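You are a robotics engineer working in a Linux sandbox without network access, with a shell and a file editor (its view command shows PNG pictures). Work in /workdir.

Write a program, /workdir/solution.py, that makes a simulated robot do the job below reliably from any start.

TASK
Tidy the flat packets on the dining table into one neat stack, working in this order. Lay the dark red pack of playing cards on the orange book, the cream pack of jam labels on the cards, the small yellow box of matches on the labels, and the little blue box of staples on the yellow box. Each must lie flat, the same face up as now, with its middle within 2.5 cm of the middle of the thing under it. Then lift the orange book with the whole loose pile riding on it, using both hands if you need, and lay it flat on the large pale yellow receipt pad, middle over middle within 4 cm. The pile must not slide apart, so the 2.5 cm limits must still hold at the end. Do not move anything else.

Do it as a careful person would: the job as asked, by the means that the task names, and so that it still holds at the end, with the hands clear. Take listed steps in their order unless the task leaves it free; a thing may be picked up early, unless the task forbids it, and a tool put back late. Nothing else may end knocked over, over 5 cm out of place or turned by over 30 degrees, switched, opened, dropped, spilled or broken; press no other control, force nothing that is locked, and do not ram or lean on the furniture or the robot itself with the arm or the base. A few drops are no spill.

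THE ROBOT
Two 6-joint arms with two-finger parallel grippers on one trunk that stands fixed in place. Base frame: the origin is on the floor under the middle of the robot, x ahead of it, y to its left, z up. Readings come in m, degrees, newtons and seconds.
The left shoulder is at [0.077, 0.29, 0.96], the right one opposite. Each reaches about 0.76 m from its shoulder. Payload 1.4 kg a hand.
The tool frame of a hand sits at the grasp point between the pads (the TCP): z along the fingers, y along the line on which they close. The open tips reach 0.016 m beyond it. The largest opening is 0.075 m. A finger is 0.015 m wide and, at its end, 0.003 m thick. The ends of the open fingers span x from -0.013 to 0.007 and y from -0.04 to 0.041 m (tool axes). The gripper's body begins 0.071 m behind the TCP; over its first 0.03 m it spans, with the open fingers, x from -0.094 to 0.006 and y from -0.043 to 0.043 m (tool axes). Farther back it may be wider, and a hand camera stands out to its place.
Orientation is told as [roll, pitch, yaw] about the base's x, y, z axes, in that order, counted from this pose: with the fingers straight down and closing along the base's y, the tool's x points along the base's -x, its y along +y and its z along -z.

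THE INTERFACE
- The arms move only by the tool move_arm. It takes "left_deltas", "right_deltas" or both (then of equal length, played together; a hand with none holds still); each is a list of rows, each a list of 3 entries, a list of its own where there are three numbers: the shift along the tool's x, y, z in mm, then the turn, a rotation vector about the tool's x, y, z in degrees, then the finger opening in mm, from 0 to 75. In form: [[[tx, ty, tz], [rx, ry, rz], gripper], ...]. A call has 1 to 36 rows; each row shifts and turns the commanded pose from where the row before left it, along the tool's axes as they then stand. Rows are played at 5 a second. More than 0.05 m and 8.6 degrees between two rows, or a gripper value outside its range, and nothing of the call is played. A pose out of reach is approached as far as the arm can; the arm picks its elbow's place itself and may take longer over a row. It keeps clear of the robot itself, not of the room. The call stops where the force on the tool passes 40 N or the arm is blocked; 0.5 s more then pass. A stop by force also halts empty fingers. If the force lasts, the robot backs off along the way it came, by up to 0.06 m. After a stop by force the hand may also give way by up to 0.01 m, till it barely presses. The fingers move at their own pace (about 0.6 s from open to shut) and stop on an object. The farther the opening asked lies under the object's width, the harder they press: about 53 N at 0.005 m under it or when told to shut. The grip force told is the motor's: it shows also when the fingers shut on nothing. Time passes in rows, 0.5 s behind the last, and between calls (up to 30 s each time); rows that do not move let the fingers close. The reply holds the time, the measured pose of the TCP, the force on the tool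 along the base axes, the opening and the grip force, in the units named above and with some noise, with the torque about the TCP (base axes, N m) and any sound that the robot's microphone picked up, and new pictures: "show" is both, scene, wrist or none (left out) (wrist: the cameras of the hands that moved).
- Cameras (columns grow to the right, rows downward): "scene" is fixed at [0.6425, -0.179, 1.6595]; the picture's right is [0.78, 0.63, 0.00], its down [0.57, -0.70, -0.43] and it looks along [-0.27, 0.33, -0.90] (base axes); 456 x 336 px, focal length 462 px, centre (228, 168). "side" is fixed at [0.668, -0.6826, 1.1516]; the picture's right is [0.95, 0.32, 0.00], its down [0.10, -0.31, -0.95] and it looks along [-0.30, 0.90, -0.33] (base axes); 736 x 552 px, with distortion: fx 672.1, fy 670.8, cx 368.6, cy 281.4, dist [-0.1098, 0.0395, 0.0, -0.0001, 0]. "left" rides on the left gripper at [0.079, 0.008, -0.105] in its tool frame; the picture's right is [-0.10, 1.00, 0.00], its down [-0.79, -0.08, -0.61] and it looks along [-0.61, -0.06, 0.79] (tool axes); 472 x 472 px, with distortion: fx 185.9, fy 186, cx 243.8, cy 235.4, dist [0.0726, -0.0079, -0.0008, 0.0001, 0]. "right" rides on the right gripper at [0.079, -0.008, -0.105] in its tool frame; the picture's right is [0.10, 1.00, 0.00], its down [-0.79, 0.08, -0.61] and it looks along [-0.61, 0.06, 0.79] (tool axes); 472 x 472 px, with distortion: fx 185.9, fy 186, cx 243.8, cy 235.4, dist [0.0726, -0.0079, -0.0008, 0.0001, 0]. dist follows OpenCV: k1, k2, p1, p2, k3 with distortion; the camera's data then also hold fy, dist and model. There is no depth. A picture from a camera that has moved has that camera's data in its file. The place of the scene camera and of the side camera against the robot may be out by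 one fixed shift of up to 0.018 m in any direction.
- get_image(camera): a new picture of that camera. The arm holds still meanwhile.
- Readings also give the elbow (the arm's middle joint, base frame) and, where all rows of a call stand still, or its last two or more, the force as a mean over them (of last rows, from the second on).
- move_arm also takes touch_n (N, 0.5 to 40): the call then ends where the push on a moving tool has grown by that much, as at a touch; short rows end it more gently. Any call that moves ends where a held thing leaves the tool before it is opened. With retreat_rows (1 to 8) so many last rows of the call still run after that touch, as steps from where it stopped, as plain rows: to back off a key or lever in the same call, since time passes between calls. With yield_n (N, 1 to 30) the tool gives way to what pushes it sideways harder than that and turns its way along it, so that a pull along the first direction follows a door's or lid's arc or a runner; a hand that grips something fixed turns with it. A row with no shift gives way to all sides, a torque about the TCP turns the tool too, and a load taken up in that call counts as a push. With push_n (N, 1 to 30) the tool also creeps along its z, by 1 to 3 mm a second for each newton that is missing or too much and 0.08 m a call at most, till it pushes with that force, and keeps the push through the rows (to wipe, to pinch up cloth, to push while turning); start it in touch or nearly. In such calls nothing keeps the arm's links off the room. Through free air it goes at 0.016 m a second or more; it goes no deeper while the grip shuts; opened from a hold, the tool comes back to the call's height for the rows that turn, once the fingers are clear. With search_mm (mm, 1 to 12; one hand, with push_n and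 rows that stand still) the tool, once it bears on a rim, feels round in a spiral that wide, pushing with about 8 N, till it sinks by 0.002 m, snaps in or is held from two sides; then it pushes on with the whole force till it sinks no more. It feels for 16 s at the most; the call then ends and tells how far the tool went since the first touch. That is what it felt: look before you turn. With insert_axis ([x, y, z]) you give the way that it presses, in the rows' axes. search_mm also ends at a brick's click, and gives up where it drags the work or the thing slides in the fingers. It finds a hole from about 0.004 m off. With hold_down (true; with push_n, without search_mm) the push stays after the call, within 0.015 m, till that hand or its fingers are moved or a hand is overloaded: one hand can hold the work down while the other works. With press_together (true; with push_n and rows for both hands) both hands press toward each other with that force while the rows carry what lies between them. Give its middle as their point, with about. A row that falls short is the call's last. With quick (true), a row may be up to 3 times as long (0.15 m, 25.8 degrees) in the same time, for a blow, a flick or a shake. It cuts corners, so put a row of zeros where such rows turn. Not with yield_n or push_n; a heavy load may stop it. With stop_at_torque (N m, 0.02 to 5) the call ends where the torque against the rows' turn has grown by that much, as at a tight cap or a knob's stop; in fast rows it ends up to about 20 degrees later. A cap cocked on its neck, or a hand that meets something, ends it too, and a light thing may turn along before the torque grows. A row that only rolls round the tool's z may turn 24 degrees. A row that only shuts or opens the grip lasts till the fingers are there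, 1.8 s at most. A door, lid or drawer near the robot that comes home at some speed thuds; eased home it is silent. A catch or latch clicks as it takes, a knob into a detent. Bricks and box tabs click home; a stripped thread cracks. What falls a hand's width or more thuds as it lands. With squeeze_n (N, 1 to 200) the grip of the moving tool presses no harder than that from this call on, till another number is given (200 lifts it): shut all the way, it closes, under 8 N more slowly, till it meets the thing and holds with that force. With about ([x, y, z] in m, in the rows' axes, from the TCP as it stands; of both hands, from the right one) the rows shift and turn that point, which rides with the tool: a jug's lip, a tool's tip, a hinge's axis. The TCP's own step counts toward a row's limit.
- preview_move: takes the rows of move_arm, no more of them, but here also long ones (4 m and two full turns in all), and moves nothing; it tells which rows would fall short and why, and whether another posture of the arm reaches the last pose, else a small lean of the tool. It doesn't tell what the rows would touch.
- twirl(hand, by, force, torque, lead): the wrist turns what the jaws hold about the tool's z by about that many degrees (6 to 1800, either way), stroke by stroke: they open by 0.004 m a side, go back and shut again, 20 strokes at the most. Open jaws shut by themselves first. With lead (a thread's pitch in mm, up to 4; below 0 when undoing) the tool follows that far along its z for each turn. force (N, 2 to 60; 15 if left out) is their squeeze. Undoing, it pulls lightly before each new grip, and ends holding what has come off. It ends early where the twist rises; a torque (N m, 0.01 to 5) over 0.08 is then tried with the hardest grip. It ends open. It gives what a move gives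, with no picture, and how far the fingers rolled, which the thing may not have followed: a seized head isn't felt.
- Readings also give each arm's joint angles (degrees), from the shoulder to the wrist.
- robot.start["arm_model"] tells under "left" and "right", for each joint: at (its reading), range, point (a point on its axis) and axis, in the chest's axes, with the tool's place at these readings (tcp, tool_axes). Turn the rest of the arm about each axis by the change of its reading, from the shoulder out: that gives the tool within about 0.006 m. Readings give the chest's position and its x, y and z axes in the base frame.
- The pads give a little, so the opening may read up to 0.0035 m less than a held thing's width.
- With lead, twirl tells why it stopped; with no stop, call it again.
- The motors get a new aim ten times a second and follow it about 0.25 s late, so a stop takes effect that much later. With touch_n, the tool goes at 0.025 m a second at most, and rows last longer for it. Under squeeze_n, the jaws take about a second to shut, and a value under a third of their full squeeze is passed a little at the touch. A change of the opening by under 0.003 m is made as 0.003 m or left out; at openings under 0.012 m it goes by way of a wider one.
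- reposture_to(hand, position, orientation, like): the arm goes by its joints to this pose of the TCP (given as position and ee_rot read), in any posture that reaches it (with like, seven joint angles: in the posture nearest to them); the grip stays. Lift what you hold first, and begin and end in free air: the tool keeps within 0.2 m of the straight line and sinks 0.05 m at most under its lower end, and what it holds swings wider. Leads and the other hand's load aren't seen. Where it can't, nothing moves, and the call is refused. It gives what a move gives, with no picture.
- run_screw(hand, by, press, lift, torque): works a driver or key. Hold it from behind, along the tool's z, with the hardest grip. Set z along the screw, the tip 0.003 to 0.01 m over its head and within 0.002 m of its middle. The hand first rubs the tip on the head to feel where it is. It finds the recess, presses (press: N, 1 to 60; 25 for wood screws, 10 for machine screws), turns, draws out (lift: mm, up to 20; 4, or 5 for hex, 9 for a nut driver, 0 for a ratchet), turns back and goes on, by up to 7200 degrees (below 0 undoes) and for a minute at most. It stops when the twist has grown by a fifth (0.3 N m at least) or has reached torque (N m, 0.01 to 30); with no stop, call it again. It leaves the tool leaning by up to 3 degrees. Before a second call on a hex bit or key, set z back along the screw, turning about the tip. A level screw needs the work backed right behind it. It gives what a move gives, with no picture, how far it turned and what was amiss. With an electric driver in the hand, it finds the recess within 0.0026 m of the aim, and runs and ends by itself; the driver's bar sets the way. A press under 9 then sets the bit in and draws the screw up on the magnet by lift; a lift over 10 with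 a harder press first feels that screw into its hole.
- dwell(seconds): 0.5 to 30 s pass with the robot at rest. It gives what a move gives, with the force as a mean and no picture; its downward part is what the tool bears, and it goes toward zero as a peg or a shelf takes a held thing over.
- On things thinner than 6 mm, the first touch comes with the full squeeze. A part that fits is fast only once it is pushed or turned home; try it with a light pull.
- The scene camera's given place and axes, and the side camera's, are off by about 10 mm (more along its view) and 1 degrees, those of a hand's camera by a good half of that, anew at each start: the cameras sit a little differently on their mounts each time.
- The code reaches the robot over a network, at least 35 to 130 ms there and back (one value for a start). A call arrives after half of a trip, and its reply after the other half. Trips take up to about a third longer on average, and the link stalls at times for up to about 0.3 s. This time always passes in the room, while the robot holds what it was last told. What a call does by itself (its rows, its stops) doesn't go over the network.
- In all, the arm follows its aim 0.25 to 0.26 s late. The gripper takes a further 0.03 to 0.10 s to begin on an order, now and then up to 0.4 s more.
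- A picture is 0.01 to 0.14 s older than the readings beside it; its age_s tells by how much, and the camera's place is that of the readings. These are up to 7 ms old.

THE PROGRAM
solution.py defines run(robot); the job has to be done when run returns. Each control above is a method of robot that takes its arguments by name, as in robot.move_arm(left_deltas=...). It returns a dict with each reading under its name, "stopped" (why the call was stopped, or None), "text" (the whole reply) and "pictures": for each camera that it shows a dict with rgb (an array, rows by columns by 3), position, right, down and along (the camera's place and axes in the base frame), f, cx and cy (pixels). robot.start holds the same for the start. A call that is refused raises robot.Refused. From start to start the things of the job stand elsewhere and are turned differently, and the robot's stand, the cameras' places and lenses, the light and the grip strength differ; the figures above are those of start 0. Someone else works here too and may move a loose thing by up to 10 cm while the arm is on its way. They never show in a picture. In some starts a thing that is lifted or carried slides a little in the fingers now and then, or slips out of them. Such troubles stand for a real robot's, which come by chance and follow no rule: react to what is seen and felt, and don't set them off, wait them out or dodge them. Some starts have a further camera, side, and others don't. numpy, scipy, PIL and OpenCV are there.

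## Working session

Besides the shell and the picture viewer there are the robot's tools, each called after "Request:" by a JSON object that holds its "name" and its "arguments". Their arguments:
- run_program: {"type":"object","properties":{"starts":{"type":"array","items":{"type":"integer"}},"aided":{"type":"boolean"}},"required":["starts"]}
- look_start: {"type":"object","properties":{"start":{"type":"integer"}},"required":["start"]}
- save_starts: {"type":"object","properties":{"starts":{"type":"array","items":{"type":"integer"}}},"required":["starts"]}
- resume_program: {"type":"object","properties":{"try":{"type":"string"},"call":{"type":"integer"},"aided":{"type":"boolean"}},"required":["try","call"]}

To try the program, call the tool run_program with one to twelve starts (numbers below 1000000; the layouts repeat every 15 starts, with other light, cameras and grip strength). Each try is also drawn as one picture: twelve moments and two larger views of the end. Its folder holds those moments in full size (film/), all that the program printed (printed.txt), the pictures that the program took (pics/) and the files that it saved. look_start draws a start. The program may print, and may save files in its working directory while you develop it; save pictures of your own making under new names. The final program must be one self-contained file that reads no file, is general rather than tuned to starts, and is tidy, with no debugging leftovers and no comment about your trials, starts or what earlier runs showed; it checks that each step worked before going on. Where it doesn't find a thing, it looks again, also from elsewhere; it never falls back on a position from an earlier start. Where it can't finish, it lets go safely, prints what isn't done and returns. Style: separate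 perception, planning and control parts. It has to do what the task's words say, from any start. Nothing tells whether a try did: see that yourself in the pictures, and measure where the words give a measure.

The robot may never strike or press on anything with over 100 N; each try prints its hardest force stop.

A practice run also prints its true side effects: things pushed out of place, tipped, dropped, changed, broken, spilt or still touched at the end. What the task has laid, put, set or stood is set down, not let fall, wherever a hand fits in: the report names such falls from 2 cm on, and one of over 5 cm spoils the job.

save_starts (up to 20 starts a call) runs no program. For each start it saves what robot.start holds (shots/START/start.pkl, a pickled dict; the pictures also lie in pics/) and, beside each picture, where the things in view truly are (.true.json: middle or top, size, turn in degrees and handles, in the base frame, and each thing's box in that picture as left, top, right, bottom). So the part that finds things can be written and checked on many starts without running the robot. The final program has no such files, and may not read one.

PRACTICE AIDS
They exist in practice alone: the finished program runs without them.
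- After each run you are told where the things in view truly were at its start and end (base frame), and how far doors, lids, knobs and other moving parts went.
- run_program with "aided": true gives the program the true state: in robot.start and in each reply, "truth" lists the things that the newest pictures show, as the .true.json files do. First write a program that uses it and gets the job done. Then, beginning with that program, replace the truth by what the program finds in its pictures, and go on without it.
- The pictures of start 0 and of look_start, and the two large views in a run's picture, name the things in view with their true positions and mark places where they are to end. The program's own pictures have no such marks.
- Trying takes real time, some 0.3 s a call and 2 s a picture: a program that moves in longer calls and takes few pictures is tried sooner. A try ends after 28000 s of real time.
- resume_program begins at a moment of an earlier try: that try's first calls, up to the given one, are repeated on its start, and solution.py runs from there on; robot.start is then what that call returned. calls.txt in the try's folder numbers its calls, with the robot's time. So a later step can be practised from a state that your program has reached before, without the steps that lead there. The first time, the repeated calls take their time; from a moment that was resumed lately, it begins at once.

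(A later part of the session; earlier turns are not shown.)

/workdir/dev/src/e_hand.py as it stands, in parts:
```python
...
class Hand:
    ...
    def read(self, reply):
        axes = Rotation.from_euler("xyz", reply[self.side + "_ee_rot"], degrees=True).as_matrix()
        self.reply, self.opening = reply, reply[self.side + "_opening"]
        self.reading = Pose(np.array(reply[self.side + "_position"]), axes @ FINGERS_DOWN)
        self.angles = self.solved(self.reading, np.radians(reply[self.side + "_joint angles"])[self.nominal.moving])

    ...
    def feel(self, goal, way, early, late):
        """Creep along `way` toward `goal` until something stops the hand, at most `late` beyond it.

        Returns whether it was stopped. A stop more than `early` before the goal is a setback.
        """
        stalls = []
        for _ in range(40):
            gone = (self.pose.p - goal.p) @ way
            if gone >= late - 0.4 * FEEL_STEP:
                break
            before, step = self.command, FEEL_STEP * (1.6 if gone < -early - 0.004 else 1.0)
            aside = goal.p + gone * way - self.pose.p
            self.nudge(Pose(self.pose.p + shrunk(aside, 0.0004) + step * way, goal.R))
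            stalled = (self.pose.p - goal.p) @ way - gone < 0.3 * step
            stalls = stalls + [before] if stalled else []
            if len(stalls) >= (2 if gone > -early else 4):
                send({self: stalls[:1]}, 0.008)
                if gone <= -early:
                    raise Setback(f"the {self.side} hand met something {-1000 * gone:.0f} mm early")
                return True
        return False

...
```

```bash
cd /workdir/dev; python3 - <<'EOF'
s=open('src/e_hand.py').read()
a="            if len(stalls) >= (2 if gone > -early else 4):\n"
assert a in s
s=s.replace(a,"            if len(stalls) >= (2 if gone > -early else 6):  # friction in the joints can look like a touch\n")
open('src/e_hand.py','w').write(s)
EOF
cp -r src old/src_030; python3 final.py; cp ../solution.py old/final_030.py; grep -n -i "say(\|note(\|believe(\|_Rec\|truth\|open(" ../solution.py; grep -n "print(" ../solution.py; grep -n "#" ../solution.py | grep -v "====" | cut -c1-150
```

```text
unused import numpy
stored only: set()
lines 1859 longest [119, 119, 119, 119, 119, 120, 120, 120]
[]
1840:        print("Not done: " + "; ".join(undone) + "." if undone else "Done: the book lies on the pad with its pile.")
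1850:                print(f"Setback: {setback}.")
19:# Geometry and the known things
114:BOOK_FROM_BESIDE = replace(BOOK, size=(0.200, 0.150, 0.0345), telling="sides")  # its pages show, hardly its covers
132:# Perception
135:SURE, RECOGNISED, PLAUSIBLE, EDGE_ON = 1.6, 1.22, 1.1, 0.95  # qualities of a sighting
138:# Outline of one finger as its hand camera sees it: tool axes, y counted from the pad's face.
692:# Planning
699:# Balls (x, y, z, radius) in tool axes that fill a finger (y from its pad's face) and the rest of the hand.
805:        ahead = nominal.rest * [0, 1, 1, 1, 1, 0]  # the readings of position are best in front of the shoulder
838:PLAYS = np.array([0.0035, 0.0055, 0.0075, 0.0100])  # between a finger and the thing it passes
842:CARRY_CLEARANCE = 0.040  # between the book and the pad, which the left hand has to pass over
843:BOOK_OFFSET = 0.026  # the most by which the book's middle is laid beside the pad's, to make room for the fingers
844:BOOK_BITES = {"left": (-0.068, 0.051, 0.0), "right": (-0.061, -0.046, 0.0)}  # the fingertips in the book's frame
846:TIPPING = np.radians([2.5, 9.5, 0.0])  # makes room for a finger under the book, too little for the pile to slide
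1107:# Control
1251:            if len(stalls) >= (2 if gone > -early else 6):  # friction in the joints can look like a touch
1340:                self.command(self.aim, 1)  # a stop takes the lead out of the commands
1383:LOW_HOVER = 0.042  # over the pile
1386:# Where the hands look from, as (x, y, z, lean in degrees): a first round, and another if that one leaves doubt.
1431:    # ---- moving about ----
1458:    # ---- looking ----
1539:    # ---- the packets ----
1575:            goal = goal.shifted(max(0.0, 0.0035 - tip_height(thing)) * UP)  # clear of the packet beneath
1643:    # ---- the book ----
1802:    # ---- the order of work ----
```

Request:
{"name": "run_program", "arguments": {"starts": [302,303,304,305,307,308,309,310,311,312,313,314], "aided": false}}

```text
start 302: the program ran to its end; ended at 516 s after 328 calls; force stops 0; side effects: none; picture: runs/030_start302/film.png
truly, at the start (base frame, m): pack of playing cards middle [0.379, 0.371, 0.758], turned 180.0 degrees; confitures cookery book middle [0.57, -0.04, 0.808], turned 90.0 degrees; pack of jam labels middle [0.423, -0.199, 0.754], turned 51.0 degrees; box of matches middle [0.416, 0.105, 0.76], turned 172.0 degrees; box of staples middle [0.4, 0.006, 0.757], turned -36.0 degrees; pad of rent receipts middle [0.64, 0.18, 0.829], turned 180.0 degrees; pains cookery book middle [0.57, -0.01, 0.77], turned 90.0 degrees; black lead middle [0.578, -0.328, 0.752]
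truly, at the end (base frame, m): pack of playing cards middle [0.605, 0.168, 0.879], turned 82.0 degrees; confitures cookery book middle [0.619, 0.169, 0.853], turned 10.0 degrees; pack of jam labels middle [0.603, 0.17, 0.891], turned -8.0 degrees; box of matches middle [0.605, 0.169, 0.905], turned 173.0 degrees; box of staples middle [0.61, 0.168, 0.923], turned -4.0 degrees; pad of rent receipts middle [0.64, 0.18, 0.829], turned 180.0 degrees; laptop lid middle [0.618, -0.449, 0.776], turned to -0.0 degrees (shut 0.0, open 130.0); black lead middle [0.578, -0.328, 0.752]; black laptop middle [0.618, -0.455, 0.76], turned -3.0 degrees; torch button middle [0.649, 0.41, 0.77], slid to -0.0 (shut 0.0, open 0.002); teaspoon middle [0.64, 0.608, 0.754], turned -100.0 degrees
truly, parts that move: laptop lid turns from 0 (shut) to 130 (open) degrees: -0 at the start, -0 to -0 on the way, -0 at the end; red display book cover turns from 0 (shut) to 170 (open) degrees: -0 at the start, -0 to -0 on the way, -0 at the end; torch button slides from 0 (shut) to 2 (open) mm: -0 at the start, -0 to -0 on the way, -0 at the end; torch crank turns from 0 (shut) to 360 (open) degrees: 0 at the start, 0 to 0 on the way, 0 at the end
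Setback: the pack of jam labels is not where it was.
Done: the book lies on the pad with its pile.

start 303: the program ran to its end; ended at 537 s after 355 calls; force stops 0; side effects: none; picture: runs/030_start303/film.png
truly, at the start (base frame, m): pack of playing cards middle [0.377, 0.278, 0.758], turned 180.0 degrees; confitures cookery book middle [0.57, -0.09, 0.808], turned 90.0 degrees; pack of jam labels middle [0.489, -0.244, 0.754], turned -153.0 degrees; box of matches middle [0.406, 0.09, 0.76], turned -87.0 degrees; box of staples middle [0.413, -0.019, 0.757], turned -58.0 degrees; pad of rent receipts middle [0.64, 0.13, 0.829], turned 180.0 degrees; pains cookery book middle [0.57, -0.06, 0.77], turned 90.0 degrees; conserves cookery book middle [0.64, 0.13, 0.803], turned 92.0 degrees; red display book cover middle [0.63, 0.156, 0.782], turned to -0.0 degrees (shut 0.0, open 170.0); red display book middle [0.63, 0.148, 0.765], turned -90.0 degrees; black lead middle [0.578, -0.378, 0.752]
truly, at the end (base frame, m): pack of playing cards middle [0.616, 0.124, 0.879], turned -98.0 degrees; confitures cookery book middle [0.617, 0.124, 0.853], turned 6.0 degrees; pack of jam labels middle [0.617, 0.126, 0.891], turned 172.0 degrees; box of matches middle [0.614, 0.126, 0.905], turned 172.0 degrees; box of staples middle [0.616, 0.126, 0.923], turned -7.0 degrees; pad of rent receipts middle [0.64, 0.13, 0.829], turned 180.0 degrees; black lead middle [0.578, -0.378, 0.752]; laptop lid middle [0.618, -0.499, 0.776], turned to -0.0 degrees (shut 0.0, open 130.0); black laptop middle [0.618, -0.505, 0.76], turned -3.0 degrees; teaspoon middle [0.64, 0.558, 0.754], turned -100.0 degrees; torch button middle [0.649, 0.36, 0.77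], slid to -0.0 (shut 0.0, open 0.002)
truly, parts that move: red display book cover turns from 0 (shut) to 170 (open) degrees: -0 at the start, -0 to -0 on the way, -0 at the end; laptop lid turns from 0 (shut) to 130 (open) degrees: -0 at the start, -0 to -0 on the way, -0 at the end; torch button slides from 0 (shut) to 2 (open) mm: -0 at the start, -0 to -0 on the way, -0 at the end; torch crank turns from 0 (shut) to 360 (open) degrees: 0 at the start, 0 to 0 on the way, 0 at the end
Done: the book lies on the pad with its pile.

start 304: the program ran to its end; ended at 517 s after 341 calls; force stops 0; side effects: none; picture: runs/030_start304/film.png
truly, at the start (base frame, m): pack of playing cards middle [0.359, 0.209, 0.758], turned -180.0 degrees; confitures cookery book middle [0.57, -0.09, 0.808], turned 90.0 degrees; pack of jam labels middle [0.429, -0.189, 0.754], turned 173.0 degrees; box of matches middle [0.398, 0.099, 0.76], turned -87.0 degrees; box of staples middle [0.383, 0.019, 0.757], turned 169.0 degrees; pad of rent receipts middle [0.64, 0.13, 0.829], turned 180.0 degrees; pains cookery book middle [0.57, -0.06, 0.77], turned 90.0 degrees; conserves cookery book middle [0.64, 0.13, 0.803], turned 92.0 degrees; red display book cover middle [0.63, 0.156, 0.782], turned to -0.0 degrees (shut 0.0, open 170.0); red display book middle [0.63, 0.148, 0.765], turned -90.0 degrees; black lead middle [0.578, -0.378, 0.752]
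truly, at the end (base frame, m): pack of playing cards middle [0.618, 0.117, 0.879], turned 82.0 degrees; confitures cookery book middle [0.619, 0.117, 0.853], turned 12.0 degrees; pack of jam labels middle [0.617, 0.119, 0.891], turned 173.0 degrees; box of matches middle [0.615, 0.118, 0.905], turned 173.0 degrees; box of staples middle [0.615, 0.118, 0.923], turned 173.0 degrees; pad of rent receipts middle [0.64, 0.13, 0.829], turned -180.0 degrees; black lead middle [0.578, -0.378, 0.752]; laptop lid middle [0.618, -0.499, 0.776], turned to -0.0 degrees (shut 0.0, open 130.0); black laptop middle [0.618, -0.505, 0.76], turned -3.0 degrees; teaspoon middle [0.64, 0.559, 0.754], turned -100.0 degrees; torch button middle [0.649, 0.36, 0.77], slid to -0.0 (shut 0.0, open 0.002)
truly, parts that move: red display book cover turns from 0 (shut) to 170 (open) degrees: -0 at the start, -0 to -0 on the way, -0 at the end; laptop lid turns from 0 (shut) to 130 (open) degrees: -0 at the start, -0 to -0 on the way, -0 at the end; torch button slides from 0 (shut) to 2 (open) mm: -0 at the start, -0 to -0 on the way, -0 at the end; torch crank turns from 0 (shut) to 360 (open) degrees: 0 at the start, 0 to 0 on the way, 0 at the end
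Setback: a move was stopped in row 1 (right hand): the held thing left the tool; the commanded pose is now the measured one.
Done: the book lies on the pad with its pile.

start 305: the program ran to its end; ended at 645 s after 385 calls; force stops 0; side effects: none; picture: runs/030_start305/film.png
truly, at the start (base frame, m): pack of playing cards middle [0.414, 0.261, 0.758], turned 180.0 degrees; confitures cookery book middle [0.57, -0.04, 0.808], turned 90.0 degrees; pack of jam labels middle [0.392, -0.081, 0.754], turned -90.0 degrees; box of matches middle [0.397, 0.112, 0.76], turned 42.0 degrees; box of staples middle [0.382, 0.018, 0.757], turned 51.0 degrees; pad of rent receipts middle [0.64, 0.18, 0.829], turned 180.0 degrees; pains cookery book middle [0.57, -0.01, 0.77], turned 90.0 degrees; black lead middle [0.578, -0.328, 0.752]; conserves cookery book middle [0.64, 0.18, 0.803], turned 92.0 degrees; red display book cover middle [0.63, 0.206, 0.782], turned to -0.0 degrees (shut 0.0, open 170.0); red display book middle [0.63, 0.198, 0.765], turned -90.0 degrees
truly, at the end (base frame, m): pack of playing cards middle [0.616, 0.176, 0.879], turned -112.0 degrees; confitures cookery book middle [0.62, 0.177, 0.853], turned 4.0 degrees; pack of jam labels middle [0.616, 0.177, 0.891], turned 158.0 degrees; box of matches middle [0.616, 0.178, 0.905], turned -22.0 degrees; box of staples middle [0.62, 0.174, 0.923], turned -21.0 degrees; pad of rent receipts middle [0.641, 0.18, 0.829], turned 180.0 degrees; laptop lid middle [0.618, -0.449, 0.776], turned to -0.0 degrees (shut 0.0, open 130.0); black lead middle [0.578, -0.328, 0.752]; black laptop middle [0.618, -0.455, 0.76], turned -3.0 degrees; torch button middle [0.649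, 0.41, 0.77], slid to -0.0 (shut 0.0, open 0.002); teaspoon middle [0.64, 0.608, 0.754], turned -100.0 degrees
truly, parts that move: red display book cover turns from 0 (shut) to 170 (open) degrees: -0 at the start, -0 to -0 on the way, -0 at the end; laptop lid turns from 0 (shut) to 130 (open) degrees: -0 at the start, -0 to -0 on the way, -0 at the end; torch button slides from 0 (shut) to 2 (open) mm: -0 at the start, -0 to -0 on the way, -0 at the end; torch crank turns from 0 (shut) to 360 (open) degrees: 0 at the start, 0 to 0 on the way, 0 at the end
Setback: a move was stopped in row 7 (left hand): the held thing left the tool; the commanded pose is now the measured one.
Setback: a move was stopped in row 6 (left hand): the held thing left the tool; the commanded pose is now the measured one.
Done: the book lies on the pad with its pile.

start 307: the program ran to its end; ended at 449 s after 298 calls; force stops 0; side effects: none; picture: runs/030_start307/film.png
truly, at the start (base frame, m): pack of playing cards middle [0.356, 0.352, 0.758], turned -180.0 degrees; confitures cookery book middle [0.57, -0.04, 0.808], turned 90.0 degrees; pack of jam labels middle [0.452, -0.176, 0.754], turned -180.0 degrees; box of matches middle [0.406, 0.206, 0.76], turned 35.0 degrees; box of staples middle [0.351, 0.007, 0.757], turned -69.0 degrees; pad of rent receipts middle [0.64, 0.18, 0.829], turned 180.0 degrees; red display book cover middle [0.63, 0.206, 0.782], turned to -0.0 degrees (shut 0.0, open 170.0); conserves cookery book middle [0.64, 0.18, 0.803], turned 92.0 degrees; red display book middle [0.63, 0.198, 0.765], turned -90.0 degrees; pains cookery book middle [0.57, -0.01, 0.77], turned 90.0 degrees; torch button middle [0.649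, 0.41, 0.77], slid to -0.0 (shut 0.0, open 0.002); wind-up torch middle [0.68, 0.438, 0.77], turned -90.0 degrees
truly, at the end (base frame, m): pack of playing cards middle [0.617, 0.172, 0.879], turned 68.0 degrees; confitures cookery book middle [0.617, 0.172, 0.853], turned 7.0 degrees; pack of jam labels middle [0.614, 0.174, 0.891], turned 158.0 degrees; box of matches middle [0.615, 0.174, 0.905], turned -21.0 degrees; box of staples middle [0.619, 0.174, 0.923], turned 161.0 degrees; pad of rent receipts middle [0.64, 0.18, 0.829], turned 180.0 degrees; laptop lid middle [0.618, -0.449, 0.776], turned to -0.0 degrees (shut 0.0, open 130.0); black lead middle [0.578, -0.328, 0.752]; black laptop middle [0.618, -0.455, 0.76], turned -3.0 degrees; torch button middle [0.649, 0.41, 0.77], slid to -0.0 (shut 0.0, open 0.002); teaspoon middle [0.64, 0.609, 0.754], turned -100.0 degrees
truly, parts that move: red display book cover turns from 0 (shut) to 170 (open) degrees: -0 at the start, -0 to -0 on the way, -0 at the end; torch button slides from 0 (shut) to 2 (open) mm: -0 at the start, -0 to -0 on the way, -0 at the end; laptop lid turns from 0 (shut) to 130 (open) degrees: -0 at the start, -0 to -0 on the way, -0 at the end; torch crank turns from 0 (shut) to 360 (open) degrees: 0 at the start, 0 to 0 on the way, 0 at the end
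Done: the book lies on the pad with its pile.

start 308: the program ran to its end; ended at 552 s after 344 calls; force stops 0; side effects: none; picture: runs/030_start308/film.png
truly, at the start (base frame, m): pack of playing cards middle [0.425, 0.257, 0.758], turned 180.0 degrees; confitures cookery book middle [0.57, -0.14, 0.808], turned 90.0 degrees; pack of jam labels middle [0.389, -0.272, 0.754], turned 3.0 degrees; box of matches middle [0.393, 0.012, 0.76], turned 175.0 degrees; box of staples middle [0.384, -0.186, 0.757], turned 82.0 degrees; pad of rent receipts middle [0.64, 0.08, 0.829], turned 180.0 degrees; pains cookery book middle [0.57, -0.11, 0.77], turned 90.0 degrees; black lead middle [0.578, -0.428, 0.752]; conserves cookery book middle [0.64, 0.08, 0.803], turned 92.0 degrees; teaspoon middle [0.64, 0.508, 0.754], turned -100.0 degrees
truly, at the end (base frame, m): pack of playing cards middle [0.62, 0.08, 0.879], turned -99.0 degrees; confitures cookery book middle [0.62, 0.076, 0.853], turned 3.0 degrees; pack of jam labels middle [0.62, 0.081, 0.891], turned -9.0 degrees; box of matches middle [0.62, 0.082, 0.905], turned 171.0 degrees; box of staples middle [0.619, 0.083, 0.923], turned -8.0 degrees; pad of rent receipts middle [0.64, 0.08, 0.829], turned 180.0 degrees; black lead middle [0.578, -0.428, 0.752]; laptop lid middle [0.618, -0.549, 0.776], turned to -0.0 degrees (shut 0.0, open 130.0); black laptop middle [0.618, -0.555, 0.76], turned -3.0 degrees; teaspoon middle [0.64, 0.508, 0.754], turned -100.0 degrees
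truly, parts that move: laptop lid turns from 0 (shut) to 130 (open) degrees: -0 at the start, -0 to -0 on the way, -0 at the end; torch button slides from 0 (shut) to 2 (open) mm: -0 at the start, -0 to -0 on the way, -0 at the end; red display book cover turns from 0 (shut) to 170 (open) degrees: -0 at the start, -0 to -0 on the way, -0 at the end; torch crank turns from 0 (shut) to 360 (open) degrees: 0 at the start, 0 to 0 on the way, 0 at the end
Done: the book lies on the pad with its pile.

start 309: the program ran to its end; ended at 555 s after 349 calls; force stops 0; side effects: none; picture: runs/030_start309/film.png
truly, at the start (base frame, m): pack of playing cards middle [0.367, 0.277, 0.758], turned -180.0 degrees; confitures cookery book middle [0.57, -0.09, 0.808], turned 90.0 degrees; pack of jam labels middle [0.419, -0.213, 0.754], turned 0.0 degrees; box of matches middle [0.409, 0.084, 0.76], turned -69.0 degrees; box of staples middle [0.422, -0.014, 0.757], turned 80.0 degrees; pad of rent receipts middle [0.64, 0.13, 0.829], turned 180.0 degrees; pains cookery book middle [0.57, -0.06, 0.77], turned 90.0 degrees; conserves cookery book middle [0.64, 0.13, 0.803], turned 92.0 degrees; red display book cover middle [0.63, 0.156, 0.782], turned to -0.0 degrees (shut 0.0, open 170.0); red display book middle [0.63, 0.148, 0.765], turned -90.0 degrees; black lead middle [0.578, -0.378, 0.752]
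truly, at the end (base frame, m): pack of playing cards middle [0.618, 0.129, 0.879], turned -128.0 degrees; confitures cookery book middle [0.621, 0.131, 0.853], turned 1.0 degrees; pack of jam labels middle [0.618, 0.129, 0.891], turned -38.0 degrees; box of matches middle [0.614, 0.13, 0.905], turned -39.0 degrees; box of staples middle [0.616, 0.128, 0.923], turned 140.0 degrees; pad of rent receipts middle [0.64, 0.13, 0.829], turned 180.0 degrees; black lead middle [0.578, -0.378, 0.752]; laptop lid middle [0.618, -0.499, 0.776], turned to -0.0 degrees (shut 0.0, open 130.0); black laptop middle [0.618, -0.505, 0.76], turned -3.0 degrees; teaspoon middle [0.64, 0.559, 0.754], turned -100.0 degrees; torch button middle [0.649, 0.36, 0.77], slid to -0.0 (shut 0.0, open 0.002)
truly, parts that move: red display book cover turns from 0 (shut) to 170 (open) degrees: -0 at the start, -0 to -0 on the way, -0 at the end; laptop lid turns from 0 (shut) to 130 (open) degrees: -0 at the start, -0 to -0 on the way, -0 at the end; torch button slides from 0 (shut) to 2 (open) mm: -0 at the start, -0 to -0 on the way, -0 at the end; torch crank turns from 0 (shut) to 360 (open) degrees: 0 at the start, 0 to 0 on the way, 0 at the end
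Setback: the pack of playing cards is not where it was.
Done: the book lies on the pad with its pile.

start 310: the program ran to its end; ended at 465 s after 295 calls; force stops 0; side effects: none; picture: runs/030_start310/film.png
truly, at the start (base frame, m): pack of playing cards middle [0.422, 0.309, 0.758], turned 180.0 degrees; confitures cookery book middle [0.57, -0.09, 0.808], turned 90.0 degrees; pack of jam labels middle [0.476, -0.243, 0.754], turned 8.0 degrees; box of matches middle [0.353, 0.148, 0.76], turned -93.0 degrees; box of staples middle [0.417, -0.073, 0.757], turned 67.0 degrees; pad of rent receipts middle [0.64, 0.13, 0.829], turned 180.0 degrees; pains cookery book middle [0.57, -0.06, 0.77], turned 90.0 degrees; conserves cookery book middle [0.64, 0.13, 0.803], turned 92.0 degrees; red display book cover middle [0.63, 0.156, 0.782], turned to -0.0 degrees (shut 0.0, open 170.0); red display book middle [0.63, 0.148, 0.765], turned -90.0 degrees; black lead middle [0.578, -0.378, 0.752]
truly, at the end (base frame, m): pack of playing cards middle [0.616, 0.128, 0.879], turned 53.0 degrees; confitures cookery book middle [0.619, 0.126, 0.853], turned 4.0 degrees; pack of jam labels middle [0.614, 0.13, 0.891], turned -37.0 degrees; box of matches middle [0.615, 0.128, 0.905], turned 143.0 degrees; box of staples middle [0.613, 0.128, 0.923], turned 144.0 degrees; pad of rent receipts middle [0.64, 0.13, 0.829], turned 180.0 degrees; black lead middle [0.578, -0.378, 0.752]; laptop lid middle [0.618, -0.499, 0.776], turned to -0.0 degrees (shut 0.0, open 130.0); black laptop middle [0.618, -0.505, 0.76], turned -3.0 degrees; teaspoon middle [0.64, 0.558, 0.754], turned -100.0 degrees; torch button middle [0.649, 0.36, 0.77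], slid to -0.0 (shut 0.0, open 0.002)
truly, parts that move: red display book cover turns from 0 (shut) to 170 (open) degrees: -0 at the start, -0 to -0 on the way, -0 at the end; laptop lid turns from 0 (shut) to 130 (open) degrees: -0 at the start, -0 to -0 on the way, -0 at the end; torch button slides from 0 (shut) to 2 (open) mm: -0 at the start, -0 to -0 on the way, -0 at the end; torch crank turns from 0 (shut) to 360 (open) degrees: 0 at the start, 0 to 0 on the way, 0 at the end
Done: the book lies on the pad with its pile.

start 311: the program ran to its end; ended at 725 s after 418 calls; force stops 0; side effects: none; picture: runs/030_start311/film.png
truly, at the start (base frame, m): pack of playing cards middle [0.437, 0.327, 0.758], turned 180.0 degrees; confitures cookery book middle [0.57, -0.09, 0.808], turned 90.0 degrees; pack of jam labels middle [0.487, -0.243, 0.754], turned 85.0 degrees; box of matches middle [0.365, 0.141, 0.76], turned 140.0 degrees; box of staples middle [0.401, -0.009, 0.757], turned 68.0 degrees; pad of rent receipts middle [0.64, 0.13, 0.829], turned 180.0 degrees; pains cookery book middle [0.57, -0.06, 0.77], turned 90.0 degrees; conserves cookery book middle [0.64, 0.13, 0.803], turned 92.0 degrees; red display book cover middle [0.63, 0.156, 0.782], turned to -0.0 degrees (shut 0.0, open 170.0); red display book middle [0.63, 0.148, 0.765], turned -90.0 degrees; black lead middle [0.578, -0.378, 0.752]
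truly, at the end (base frame, m): pack of playing cards middle [0.618, 0.125, 0.879], turned 52.0 degrees; confitures cookery book middle [0.62, 0.124, 0.853], turned 6.0 degrees; pack of jam labels middle [0.618, 0.127, 0.891], turned -38.0 degrees; box of matches middle [0.614, 0.131, 0.905], turned 143.0 degrees; box of staples middle [0.616, 0.13, 0.923], turned 144.0 degrees; pad of rent receipts middle [0.64, 0.13, 0.829], turned 180.0 degrees; black lead middle [0.578, -0.378, 0.752]; laptop lid middle [0.618, -0.499, 0.776], turned to -0.0 degrees (shut 0.0, open 130.0); black laptop middle [0.618, -0.505, 0.76], turned -3.0 degrees; teaspoon middle [0.64, 0.558, 0.754], turned -100.0 degrees; torch button middle [0.649, 0.36, 0.77], slid to -0.0 (shut 0.0, open 0.002)
truly, parts that move: red display book cover turns from 0 (shut) to 170 (open) degrees: -0 at the start, -0 to -0 on the way, -0 at the end; laptop lid turns from 0 (shut) to 130 (open) degrees: -0 at the start, -0 to -0 on the way, -0 at the end; torch button slides from 0 (shut) to 2 (open) mm: -0 at the start, -0 to -0 on the way, -0 at the end; torch crank turns from 0 (shut) to 360 (open) degrees: 0 at the start, 0 to 0 on the way, 0 at the end
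Setback: the pack of jam labels is not where it was.
Setback: a move was stopped in row 5 (right hand): the held thing left the tool; the commanded pose is now the measured one.
Done: the book lies on the pad with its pile.

start 312: the program ran to its end; ended at 441 s after 298 calls; force stops 0; side effects: none; picture: runs/030_start312/film.png
truly, at the start (base frame, m): pack of playing cards middle [0.352, 0.196, 0.758], turned 180.0 degrees; confitures cookery book middle [0.57, -0.09, 0.808], turned 90.0 degrees; pack of jam labels middle [0.445, -0.228, 0.754], turned -120.0 degrees; box of matches middle [0.358, -0.022, 0.76], turned 93.0 degrees; box of staples middle [0.421, -0.038, 0.757], turned 91.0 degrees; pad of rent receipts middle [0.64, 0.13, 0.829], turned 180.0 degrees; pains cookery book middle [0.57, -0.06, 0.77], turned 90.0 degrees; black lead middle [0.578, -0.378, 0.752]; conserves cookery book middle [0.64, 0.13, 0.803], turned 92.0 degrees
truly, at the end (base frame, m): pack of playing cards middle [0.62, 0.125, 0.879], turned 83.0 degrees; confitures cookery book middle [0.62, 0.125, 0.853], turned 6.0 degrees; pack of jam labels middle [0.62, 0.127, 0.891], turned 173.0 degrees; box of matches middle [0.62, 0.125, 0.905], turned -7.0 degrees; box of staples middle [0.619, 0.124, 0.923], turned 158.0 degrees; pad of rent receipts middle [0.64, 0.13, 0.829], turned 180.0 degrees; black lead middle [0.578, -0.378, 0.752]; laptop lid middle [0.618, -0.499, 0.776], turned to -0.0 degrees (shut 0.0, open 130.0); black laptop middle [0.618, -0.505, 0.76], turned -3.0 degrees; teaspoon middle [0.64, 0.558, 0.754], turned -100.0 degrees; torch button middle [0.649, 0.36, 0.77], slid to -0.0 (shut 0.0, open 0.002)
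truly, parts that move: laptop lid turns from 0 (shut) to 130 (open) degrees: -0 at the start, -0 to -0 on the way, -0 at the end; torch button slides from 0 (shut) to 2 (open) mm: -0 at the start, -0 to -0 on the way, -0 at the end; red display book cover turns from 0 (shut) to 170 (open) degrees: -0 at the start, -0 to -0 on the way, -0 at the end; torch crank turns from 0 (shut) to 360 (open) degrees: 0 at the start, 0 to 0 on the way, 0 at the end
Done: the book lies on the pad with its pile.

start 313: the program ran to its end; ended at 491 s after 348 calls; force stops 0; side effects: none; picture: runs/030_start313/film.png
truly, at the start (base frame, m): pack of playing cards middle [0.427, 0.222, 0.758], turned 180.0 degrees; confitures cookery book middle [0.57, -0.14, 0.808], turned 90.0 degrees; pack of jam labels middle [0.425, -0.243, 0.754], turned -9.0 degrees; box of matches middle [0.394, 0.016, 0.76], turned 152.0 degrees; box of staples middle [0.345, -0.206, 0.757], turned 96.0 degrees; pad of rent receipts middle [0.64, 0.08, 0.829], turned 180.0 degrees; pains cookery book middle [0.57, -0.11, 0.77], turned 90.0 degrees; black lead middle [0.578, -0.428, 0.752]; conserves cookery book middle [0.64, 0.08, 0.803], turned 92.0 degrees; red display book cover middle [0.63, 0.106, 0.782], turned to -0.0 degrees (shut 0.0, open 170.0); red display book middle [0.63, 0.098, 0.765], turned -90.0 degrees
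truly, at the end (base frame, m): pack of playing cards middle [0.612, 0.081, 0.879], turned 83.0 degrees; confitures cookery book middle [0.617, 0.08, 0.853], turned 1.0 degrees; pack of jam labels middle [0.613, 0.082, 0.891], turned -7.0 degrees; box of matches middle [0.614, 0.082, 0.905], turned 174.0 degrees; box of staples middle [0.615, 0.084, 0.923], turned -5.0 degrees; pad of rent receipts middle [0.64, 0.08, 0.829], turned 180.0 degrees; black lead middle [0.578, -0.428, 0.752]; laptop lid middle [0.618, -0.549, 0.776], turned to -0.0 degrees (shut 0.0, open 130.0); black laptop middle [0.618, -0.555, 0.76], turned -3.0 degrees
truly, parts that move: red display book cover turns from 0 (shut) to 170 (open) degrees: -0 at the start, -0 to -0 on the way, -0 at the end; laptop lid turns from 0 (shut) to 130 (open) degrees: -0 at the start, -0 to -0 on the way, -0 at the end; torch button slides from 0 (shut) to 2 (open) mm: -0 at the start, -0 to -0 on the way, -0 at the end; torch crank turns from 0 (shut) to 360 (open) degrees: 0 at the start, 0 to 0 on the way, 0 at the end
Done: the book lies on the pad with its pile.

start 314: the program ran to its end; ended at 654 s after 388 calls; force stops 0; side effects: none; picture: runs/030_start314/film.png
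truly, at the start (base frame, m): pack of playing cards middle [0.415, 0.237, 0.758], turned 180.0 degrees; confitures cookery book middle [0.57, -0.14, 0.808], turned 90.0 degrees; pack of jam labels middle [0.363, -0.293, 0.754], turned 95.0 degrees; box of matches middle [0.407, 0.028, 0.76], turned 169.0 degrees; box of staples middle [0.367, -0.146, 0.757], turned 99.0 degrees; pad of rent receipts middle [0.64, 0.08, 0.829], turned 180.0 degrees; pains cookery book middle [0.57, -0.11, 0.77], turned 90.0 degrees; conserves cookery book middle [0.64, 0.08, 0.803], turned 92.0 degrees; red display book cover middle [0.63, 0.106, 0.782], turned to -0.0 degrees (shut 0.0, open 170.0); red display book middle [0.63, 0.098, 0.765], turned -90.0 degrees; black lead middle [0.578, -0.428, 0.752]
truly, at the end (base frame, m): pack of playing cards middle [0.62, 0.082, 0.879], turned 83.0 degrees; confitures cookery book middle [0.622, 0.08, 0.853], turned 0.0 degrees; pack of jam labels middle [0.622, 0.083, 0.891], turned 173.0 degrees; box of matches middle [0.617, 0.084, 0.905], turned 173.0 degrees; box of staples middle [0.618, 0.084, 0.923], turned -6.0 degrees; pad of rent receipts middle [0.64, 0.08, 0.829], turned 180.0 degrees; black lead middle [0.578, -0.428, 0.752]; laptop lid middle [0.618, -0.549, 0.776], turned to -0.0 degrees (shut 0.0, open 130.0); black laptop middle [0.618, -0.555, 0.76], turned -3.0 degrees; teaspoon middle [0.64, 0.508, 0.754], turned -100.0 degrees
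truly, parts that move: red display book cover turns from 0 (shut) to 170 (open) degrees: -0 at the start, -0 to -0 on the way, -0 at the end; laptop lid turns from 0 (shut) to 130 (open) degrees: -0 at the start, -0 to -0 on the way, -0 at the end; torch button slides from 0 (shut) to 2 (open) mm: -0 at the start, -0 to -0 on the way, -0 at the end; torch crank turns from 0 (shut) to 360 (open) degrees: 0 at the start, 0 to 0 on the way, 0 at the end
Setback: the pack of playing cards is not where it was.
Done: the book lies on the pad with its pile.
```

```bash
cd /workdir; python3 - <<'EOF'
import math
# true end places (mm): pad, book, cards, labels, matches, staples
E={302:[(640,180),(619,169),(605,168),(603,170),(605,169),(610,168)],
303:[(640,130),(617,124),(616,124),(617,126),(614,126),(616,126)],
304:[(640,130),(619,117),(618,117),(617,119),(615,118),(615,118)],
305:[(641,180),(620,177),(616,176),(616,177),(616,178),(620,174)],
307:[(640,180),(617,172),(617,172),(614,174),(615,174),(619,174)],
308:[(640,80),(620,76),(620,80),(620,81),(620,82),(619,83)],
309:[(640,130),(621,131),(618,129),(618,129),(614,130),(616,128)],
310:[(640,130),(619,126),(616,128),(614,130),(615,128),(613,128)],
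311:[(640,130),(620,124),(618,125),(618,127),(614,131),(616,130)],
312:[(640,130),(620,125),(620,125),(620,127),(620,125),(619,124)],
313:[(640,80),(617,80),(612,81),(613,82),(614,82),(615,84)],
314:[(640,80),(622,80),(620,82),(622,83),(617,84),(618,84)]}
for s,p in E.items(): print(s,[round(math.dist(a,b)) for a,b in zip(p,p[1:])])
EOF
for s in 304 305 311; do tail -1 runs/030_start$s/calls.txt; done; cmp solution.py dev/old/final_030.py && cmp solution.py runs/030_start305/solution.py && echo same
cat > solution.py <<'EOF'
def run(robot):
    seen = {}
    for camera in ("scene", "left", "right"):
        seen.update({t["name"]: t for t in robot.get_image(camera=camera).get("truth") or []})
    for name, t in seen.items():
        if any(w in name for w in ("pack", "box")):
            print(name, t["centre"], "tilt", t["tilt"])
EOF
```

```text
302 [24, 14, 3, 2, 5]
303 [24, 1, 2, 3, 2]
304 [25, 1, 2, 2, 0]
305 [21, 4, 1, 1, 6]
307 [24, 0, 4, 1, 4]
308 [20, 4, 1, 1, 1]
309 [19, 4, 0, 4, 3]
310 [21, 4, 3, 2, 2]
311 [21, 2, 2, 6, 2]
312 [21, 0, 2, 2, 1]
313 [23, 5, 1, 1, 2]
314 [18, 3, 2, 5, 1]
341 517.0 s move_arm
385 645.0 s move_arm
418 725.0 s move_arm
same
```

View /workdir/runs/030_start305/film.png

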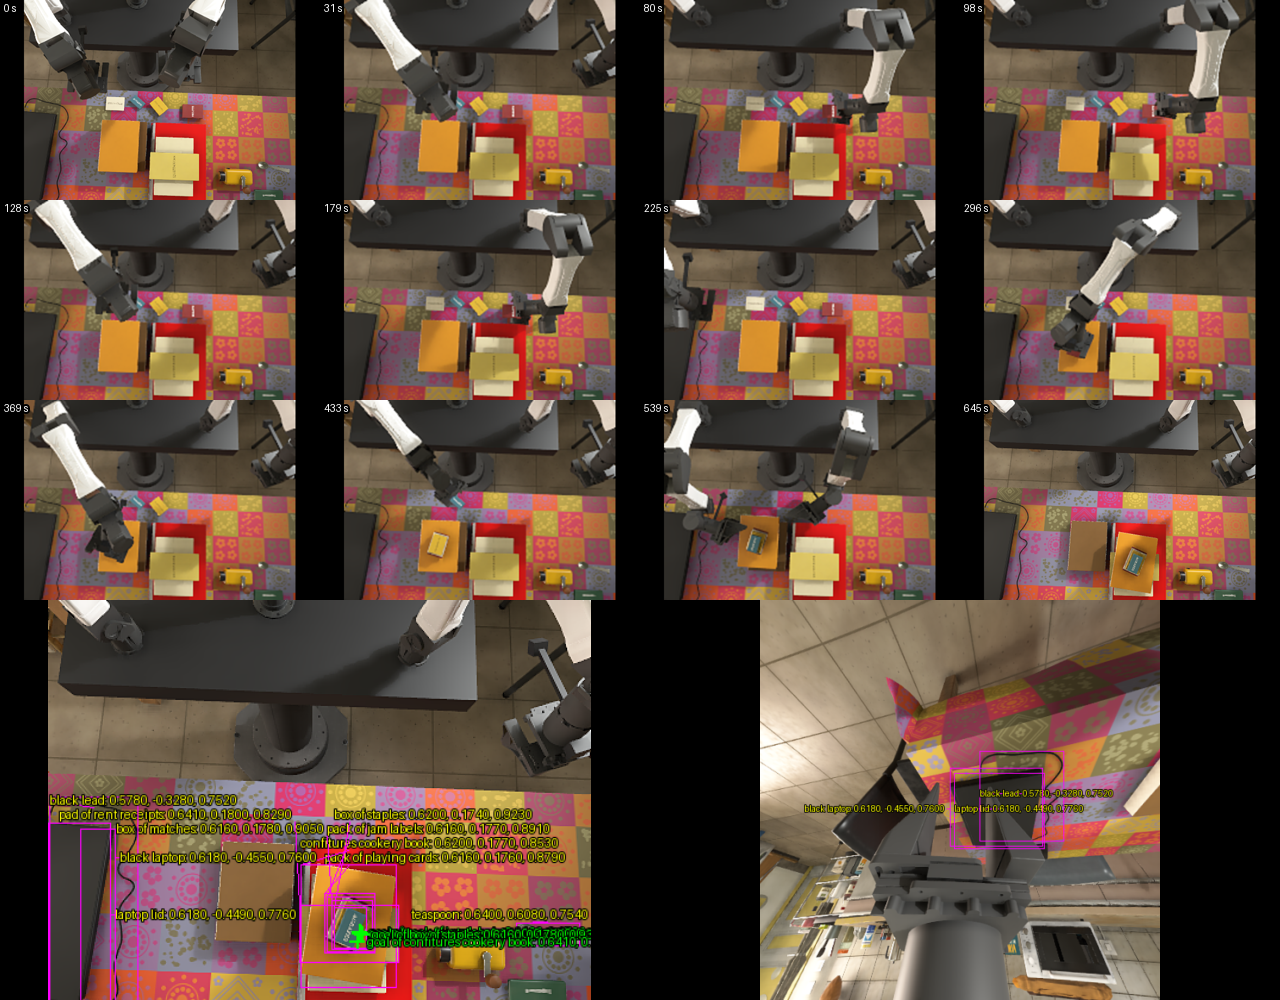

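```bash
cd /workdir; cat solution.py; ls dev/old | tail; ls runs | tail -20
```

```text
def run(robot):
    seen = {}
    for camera in ("scene", "left", "right"):
        seen.update({t["name"]: t for t in robot.get_image(camera=camera).get("truth") or []})
    for name, t in seen.items():
        if any(w in name for w in ("pack", "box")):
            print(name, t["centre"], "tilt", t["tilt"])
final_021.py
final_030.py
src_008
src_010
src_011
src_012
src_013
src_018
src_020
src_030
029_start218
029_start220
029_start223
029_start224
029_start225
029_start233
029_start238
029_start239
030_start302
030_start303
030_start304
030_start305
030_start307
030_start308
030_start309
030_start310
030_start311
030_start312
030_start313
030_start314
```

Request:
{"name": "resume_program", "arguments": {"try": "030_start304", "call": 341, "aided": true}}

```text
start 304: the program ran to its end; ended at 517 s after 3 calls; force stops 0; side effects: none; picture: runs/031_start304/film.png
truly, at the start (base frame, m): pack of playing cards middle [0.359, 0.209, 0.758], turned -180.0 degrees; confitures cookery book middle [0.57, -0.09, 0.808], turned 90.0 degrees; pack of jam labels middle [0.429, -0.189, 0.754], turned 173.0 degrees; box of matches middle [0.398, 0.099, 0.76], turned -87.0 degrees; box of staples middle [0.383, 0.019, 0.757], turned 169.0 degrees; pad of rent receipts middle [0.64, 0.13, 0.829], turned 180.0 degrees; pains cookery book middle [0.57, -0.06, 0.77], turned 90.0 degrees; conserves cookery book middle [0.64, 0.13, 0.803], turned 92.0 degrees; red display book cover middle [0.63, 0.156, 0.782], turned to -0.0 degrees (shut 0.0, open 170.0); red display book middle [0.63, 0.148, 0.765], turned -90.0 degrees; black lead middle [0.578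, -0.378, 0.752]
truly, at the end (base frame, m): pack of playing cards middle [0.618, 0.117, 0.879], turned 82.0 degrees; confitures cookery book middle [0.619, 0.117, 0.853], turned 12.0 degrees; pack of jam labels middle [0.617, 0.119, 0.891], turned 173.0 degrees; box of matches middle [0.615, 0.118, 0.905], turned 173.0 degrees; box of staples middle [0.615, 0.118, 0.923], turned 173.0 degrees; pad of rent receipts middle [0.64, 0.13, 0.829], turned -180.0 degrees; black lead middle [0.578, -0.378, 0.752]; laptop lid middle [0.618, -0.499, 0.776], turned to -0.0 degrees (shut 0.0, open 130.0); black laptop middle [0.618, -0.505, 0.76], turned -3.0 degrees; teaspoon middle [0.64, 0.559, 0.754], turned -100.0 degrees
truly, parts that move: red display book cover turns from 0 (shut) to 170 (open) degrees: -0 at the start, -0 to -0 on the way, -0 at the end; laptop lid turns from 0 (shut) to 130 (open) degrees: -0 at the start, -0 to -0 on the way, -0 at the end; torch button slides from 0 (shut) to 2 (open) mm: -0 at the start, -0 to -0 on the way, -0 at the end; torch crank turns from 0 (shut) to 360 (open) degrees: 0 at the start, 0 to 0 on the way, 0 at the end
pack of playing cards [0.618, 0.117, 0.879] tilt 0
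pack of jam labels [0.617, 0.119, 0.891] tilt 0
box of matches [0.615, 0.118, 0.905] tilt 0
box of staples [0.615, 0.118, 0.923] tilt 0
```

Request:
{"name": "resume_program", "arguments": {"try": "030_start305", "call": 385, "aided": true}}

```text
start 305: the program ran to its end; ended at 645 s after 3 calls; force stops 0; side effects: none; picture: runs/032_start305/film.png
truly, at the start (base frame, m): pack of playing cards middle [0.414, 0.261, 0.758], turned 180.0 degrees; confitures cookery book middle [0.57, -0.04, 0.808], turned 90.0 degrees; pack of jam labels middle [0.392, -0.081, 0.754], turned -90.0 degrees; box of matches middle [0.397, 0.112, 0.76], turned 42.0 degrees; box of staples middle [0.382, 0.018, 0.757], turned 51.0 degrees; pad of rent receipts middle [0.64, 0.18, 0.829], turned 180.0 degrees; pains cookery book middle [0.57, -0.01, 0.77], turned 90.0 degrees; black lead middle [0.578, -0.328, 0.752]; conserves cookery book middle [0.64, 0.18, 0.803], turned 92.0 degrees; red display book cover middle [0.63, 0.206, 0.782], turned to -0.0 degrees (shut 0.0, open 170.0); red display book middle [0.63, 0.198, 0.765], turned -90.0 degrees
truly, at the end (base frame, m): pack of playing cards middle [0.616, 0.176, 0.879], turned -112.0 degrees; confitures cookery book middle [0.62, 0.177, 0.853], turned 4.0 degrees; pack of jam labels middle [0.616, 0.177, 0.891], turned 158.0 degrees; box of matches middle [0.616, 0.178, 0.905], turned -22.0 degrees; box of staples middle [0.62, 0.174, 0.923], turned -21.0 degrees; pad of rent receipts middle [0.641, 0.18, 0.829], turned 180.0 degrees; laptop lid middle [0.618, -0.449, 0.776], turned to -0.0 degrees (shut 0.0, open 130.0); black lead middle [0.578, -0.328, 0.752]; black laptop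 middle [0.618, -0.455, 0.76], turned -3.0 degrees; teaspoon middle [0.64, 0.608, 0.754], turned -100.0 degrees
truly, parts that move: red display book cover turns from 0 (shut) to 170 (open) degrees: -0 at the start, -0 to -0 on the way, -0 at the end; laptop lid turns from 0 (shut) to 130 (open) degrees: -0 at the start, -0 to -0 on the way, -0 at the end; torch button slides from 0 (shut) to 2 (open) mm: -0 at the start, -0 to -0 on the way, -0 at the end; torch crank turns from 0 (shut) to 360 (open) degrees: 0 at the start, 0 to 0 on the way, 0 at the end
pack of playing cards [0.616, 0.176, 0.879] tilt 0
pack of jam labels [0.616, 0.177, 0.891] tilt 0
box of matches [0.616, 0.178, 0.905] tilt 0
box of staples [0.62, 0.174, 0.923] tilt 0
```

Request:
{"name": "resume_program", "arguments": {"try": "030_start311", "call": 418, "aided": true}}

```text
start 311: the program ran to its end; ended at 726 s after 3 calls; force stops 0; side effects: none; picture: runs/033_start311/film.png
truly, at the start (base frame, m): pack of playing cards middle [0.437, 0.327, 0.758], turned 180.0 degrees; confitures cookery book middle [0.57, -0.09, 0.808], turned 90.0 degrees; pack of jam labels middle [0.487, -0.243, 0.754], turned 85.0 degrees; box of matches middle [0.365, 0.141, 0.76], turned 140.0 degrees; box of staples middle [0.401, -0.009, 0.757], turned 68.0 degrees; pad of rent receipts middle [0.64, 0.13, 0.829], turned 180.0 degrees; pains cookery book middle [0.57, -0.06, 0.77], turned 90.0 degrees; conserves cookery book middle [0.64, 0.13, 0.803], turned 92.0 degrees; red display book cover middle [0.63, 0.156, 0.782], turned to -0.0 degrees (shut 0.0, open 170.0); red display book middle [0.63, 0.148, 0.765], turned -90.0 degrees; black lead middle [0.578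, -0.378, 0.752]
truly, at the end (base frame, m): pack of playing cards middle [0.618, 0.125, 0.879], turned 52.0 degrees; confitures cookery book middle [0.62, 0.124, 0.853], turned 6.0 degrees; pack of jam labels middle [0.618, 0.127, 0.891], turned -38.0 degrees; box of matches middle [0.614, 0.131, 0.905], turned 143.0 degrees; box of staples middle [0.616, 0.13, 0.923], turned 144.0 degrees; pad of rent receipts middle [0.64, 0.13, 0.829], turned 180.0 degrees; black lead middle [0.578, -0.378, 0.752]; laptop lid middle [0.618, -0.499, 0.776], turned to -0.0 degrees (shut 0.0, open 130.0); black laptop middle [0.618, -0.505, 0.76], turned -3.0 degrees; teaspoon middle [0.64, 0.558, 0.754], turned -100.0 degrees; torch button middle [0.649, 0.36, 0.77], slid to -0.0 (shut 0.0, open 0.002)
truly, parts that move: red display book cover turns from 0 (shut) to 170 (open) degrees: -0 at the start, -0 to -0 on the way, -0 at the end; laptop lid turns from 0 (shut) to 130 (open) degrees: -0 at the start, -0 to -0 on the way, -0 at the end; torch button slides from 0 (shut) to 2 (open) mm: -0 at the start, -0 to -0 on the way, -0 at the end; torch crank turns from 0 (shut) to 360 (open) degrees: 0 at the start, 0 to 0 on the way, 0 at the end
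pack of playing cards [0.618, 0.125, 0.879] tilt 0
pack of jam labels [0.618, 0.127, 0.891] tilt 0
box of matches [0.614, 0.131, 0.905] tilt 0
box of staples [0.616, 0.13, 0.923] tilt 0
```

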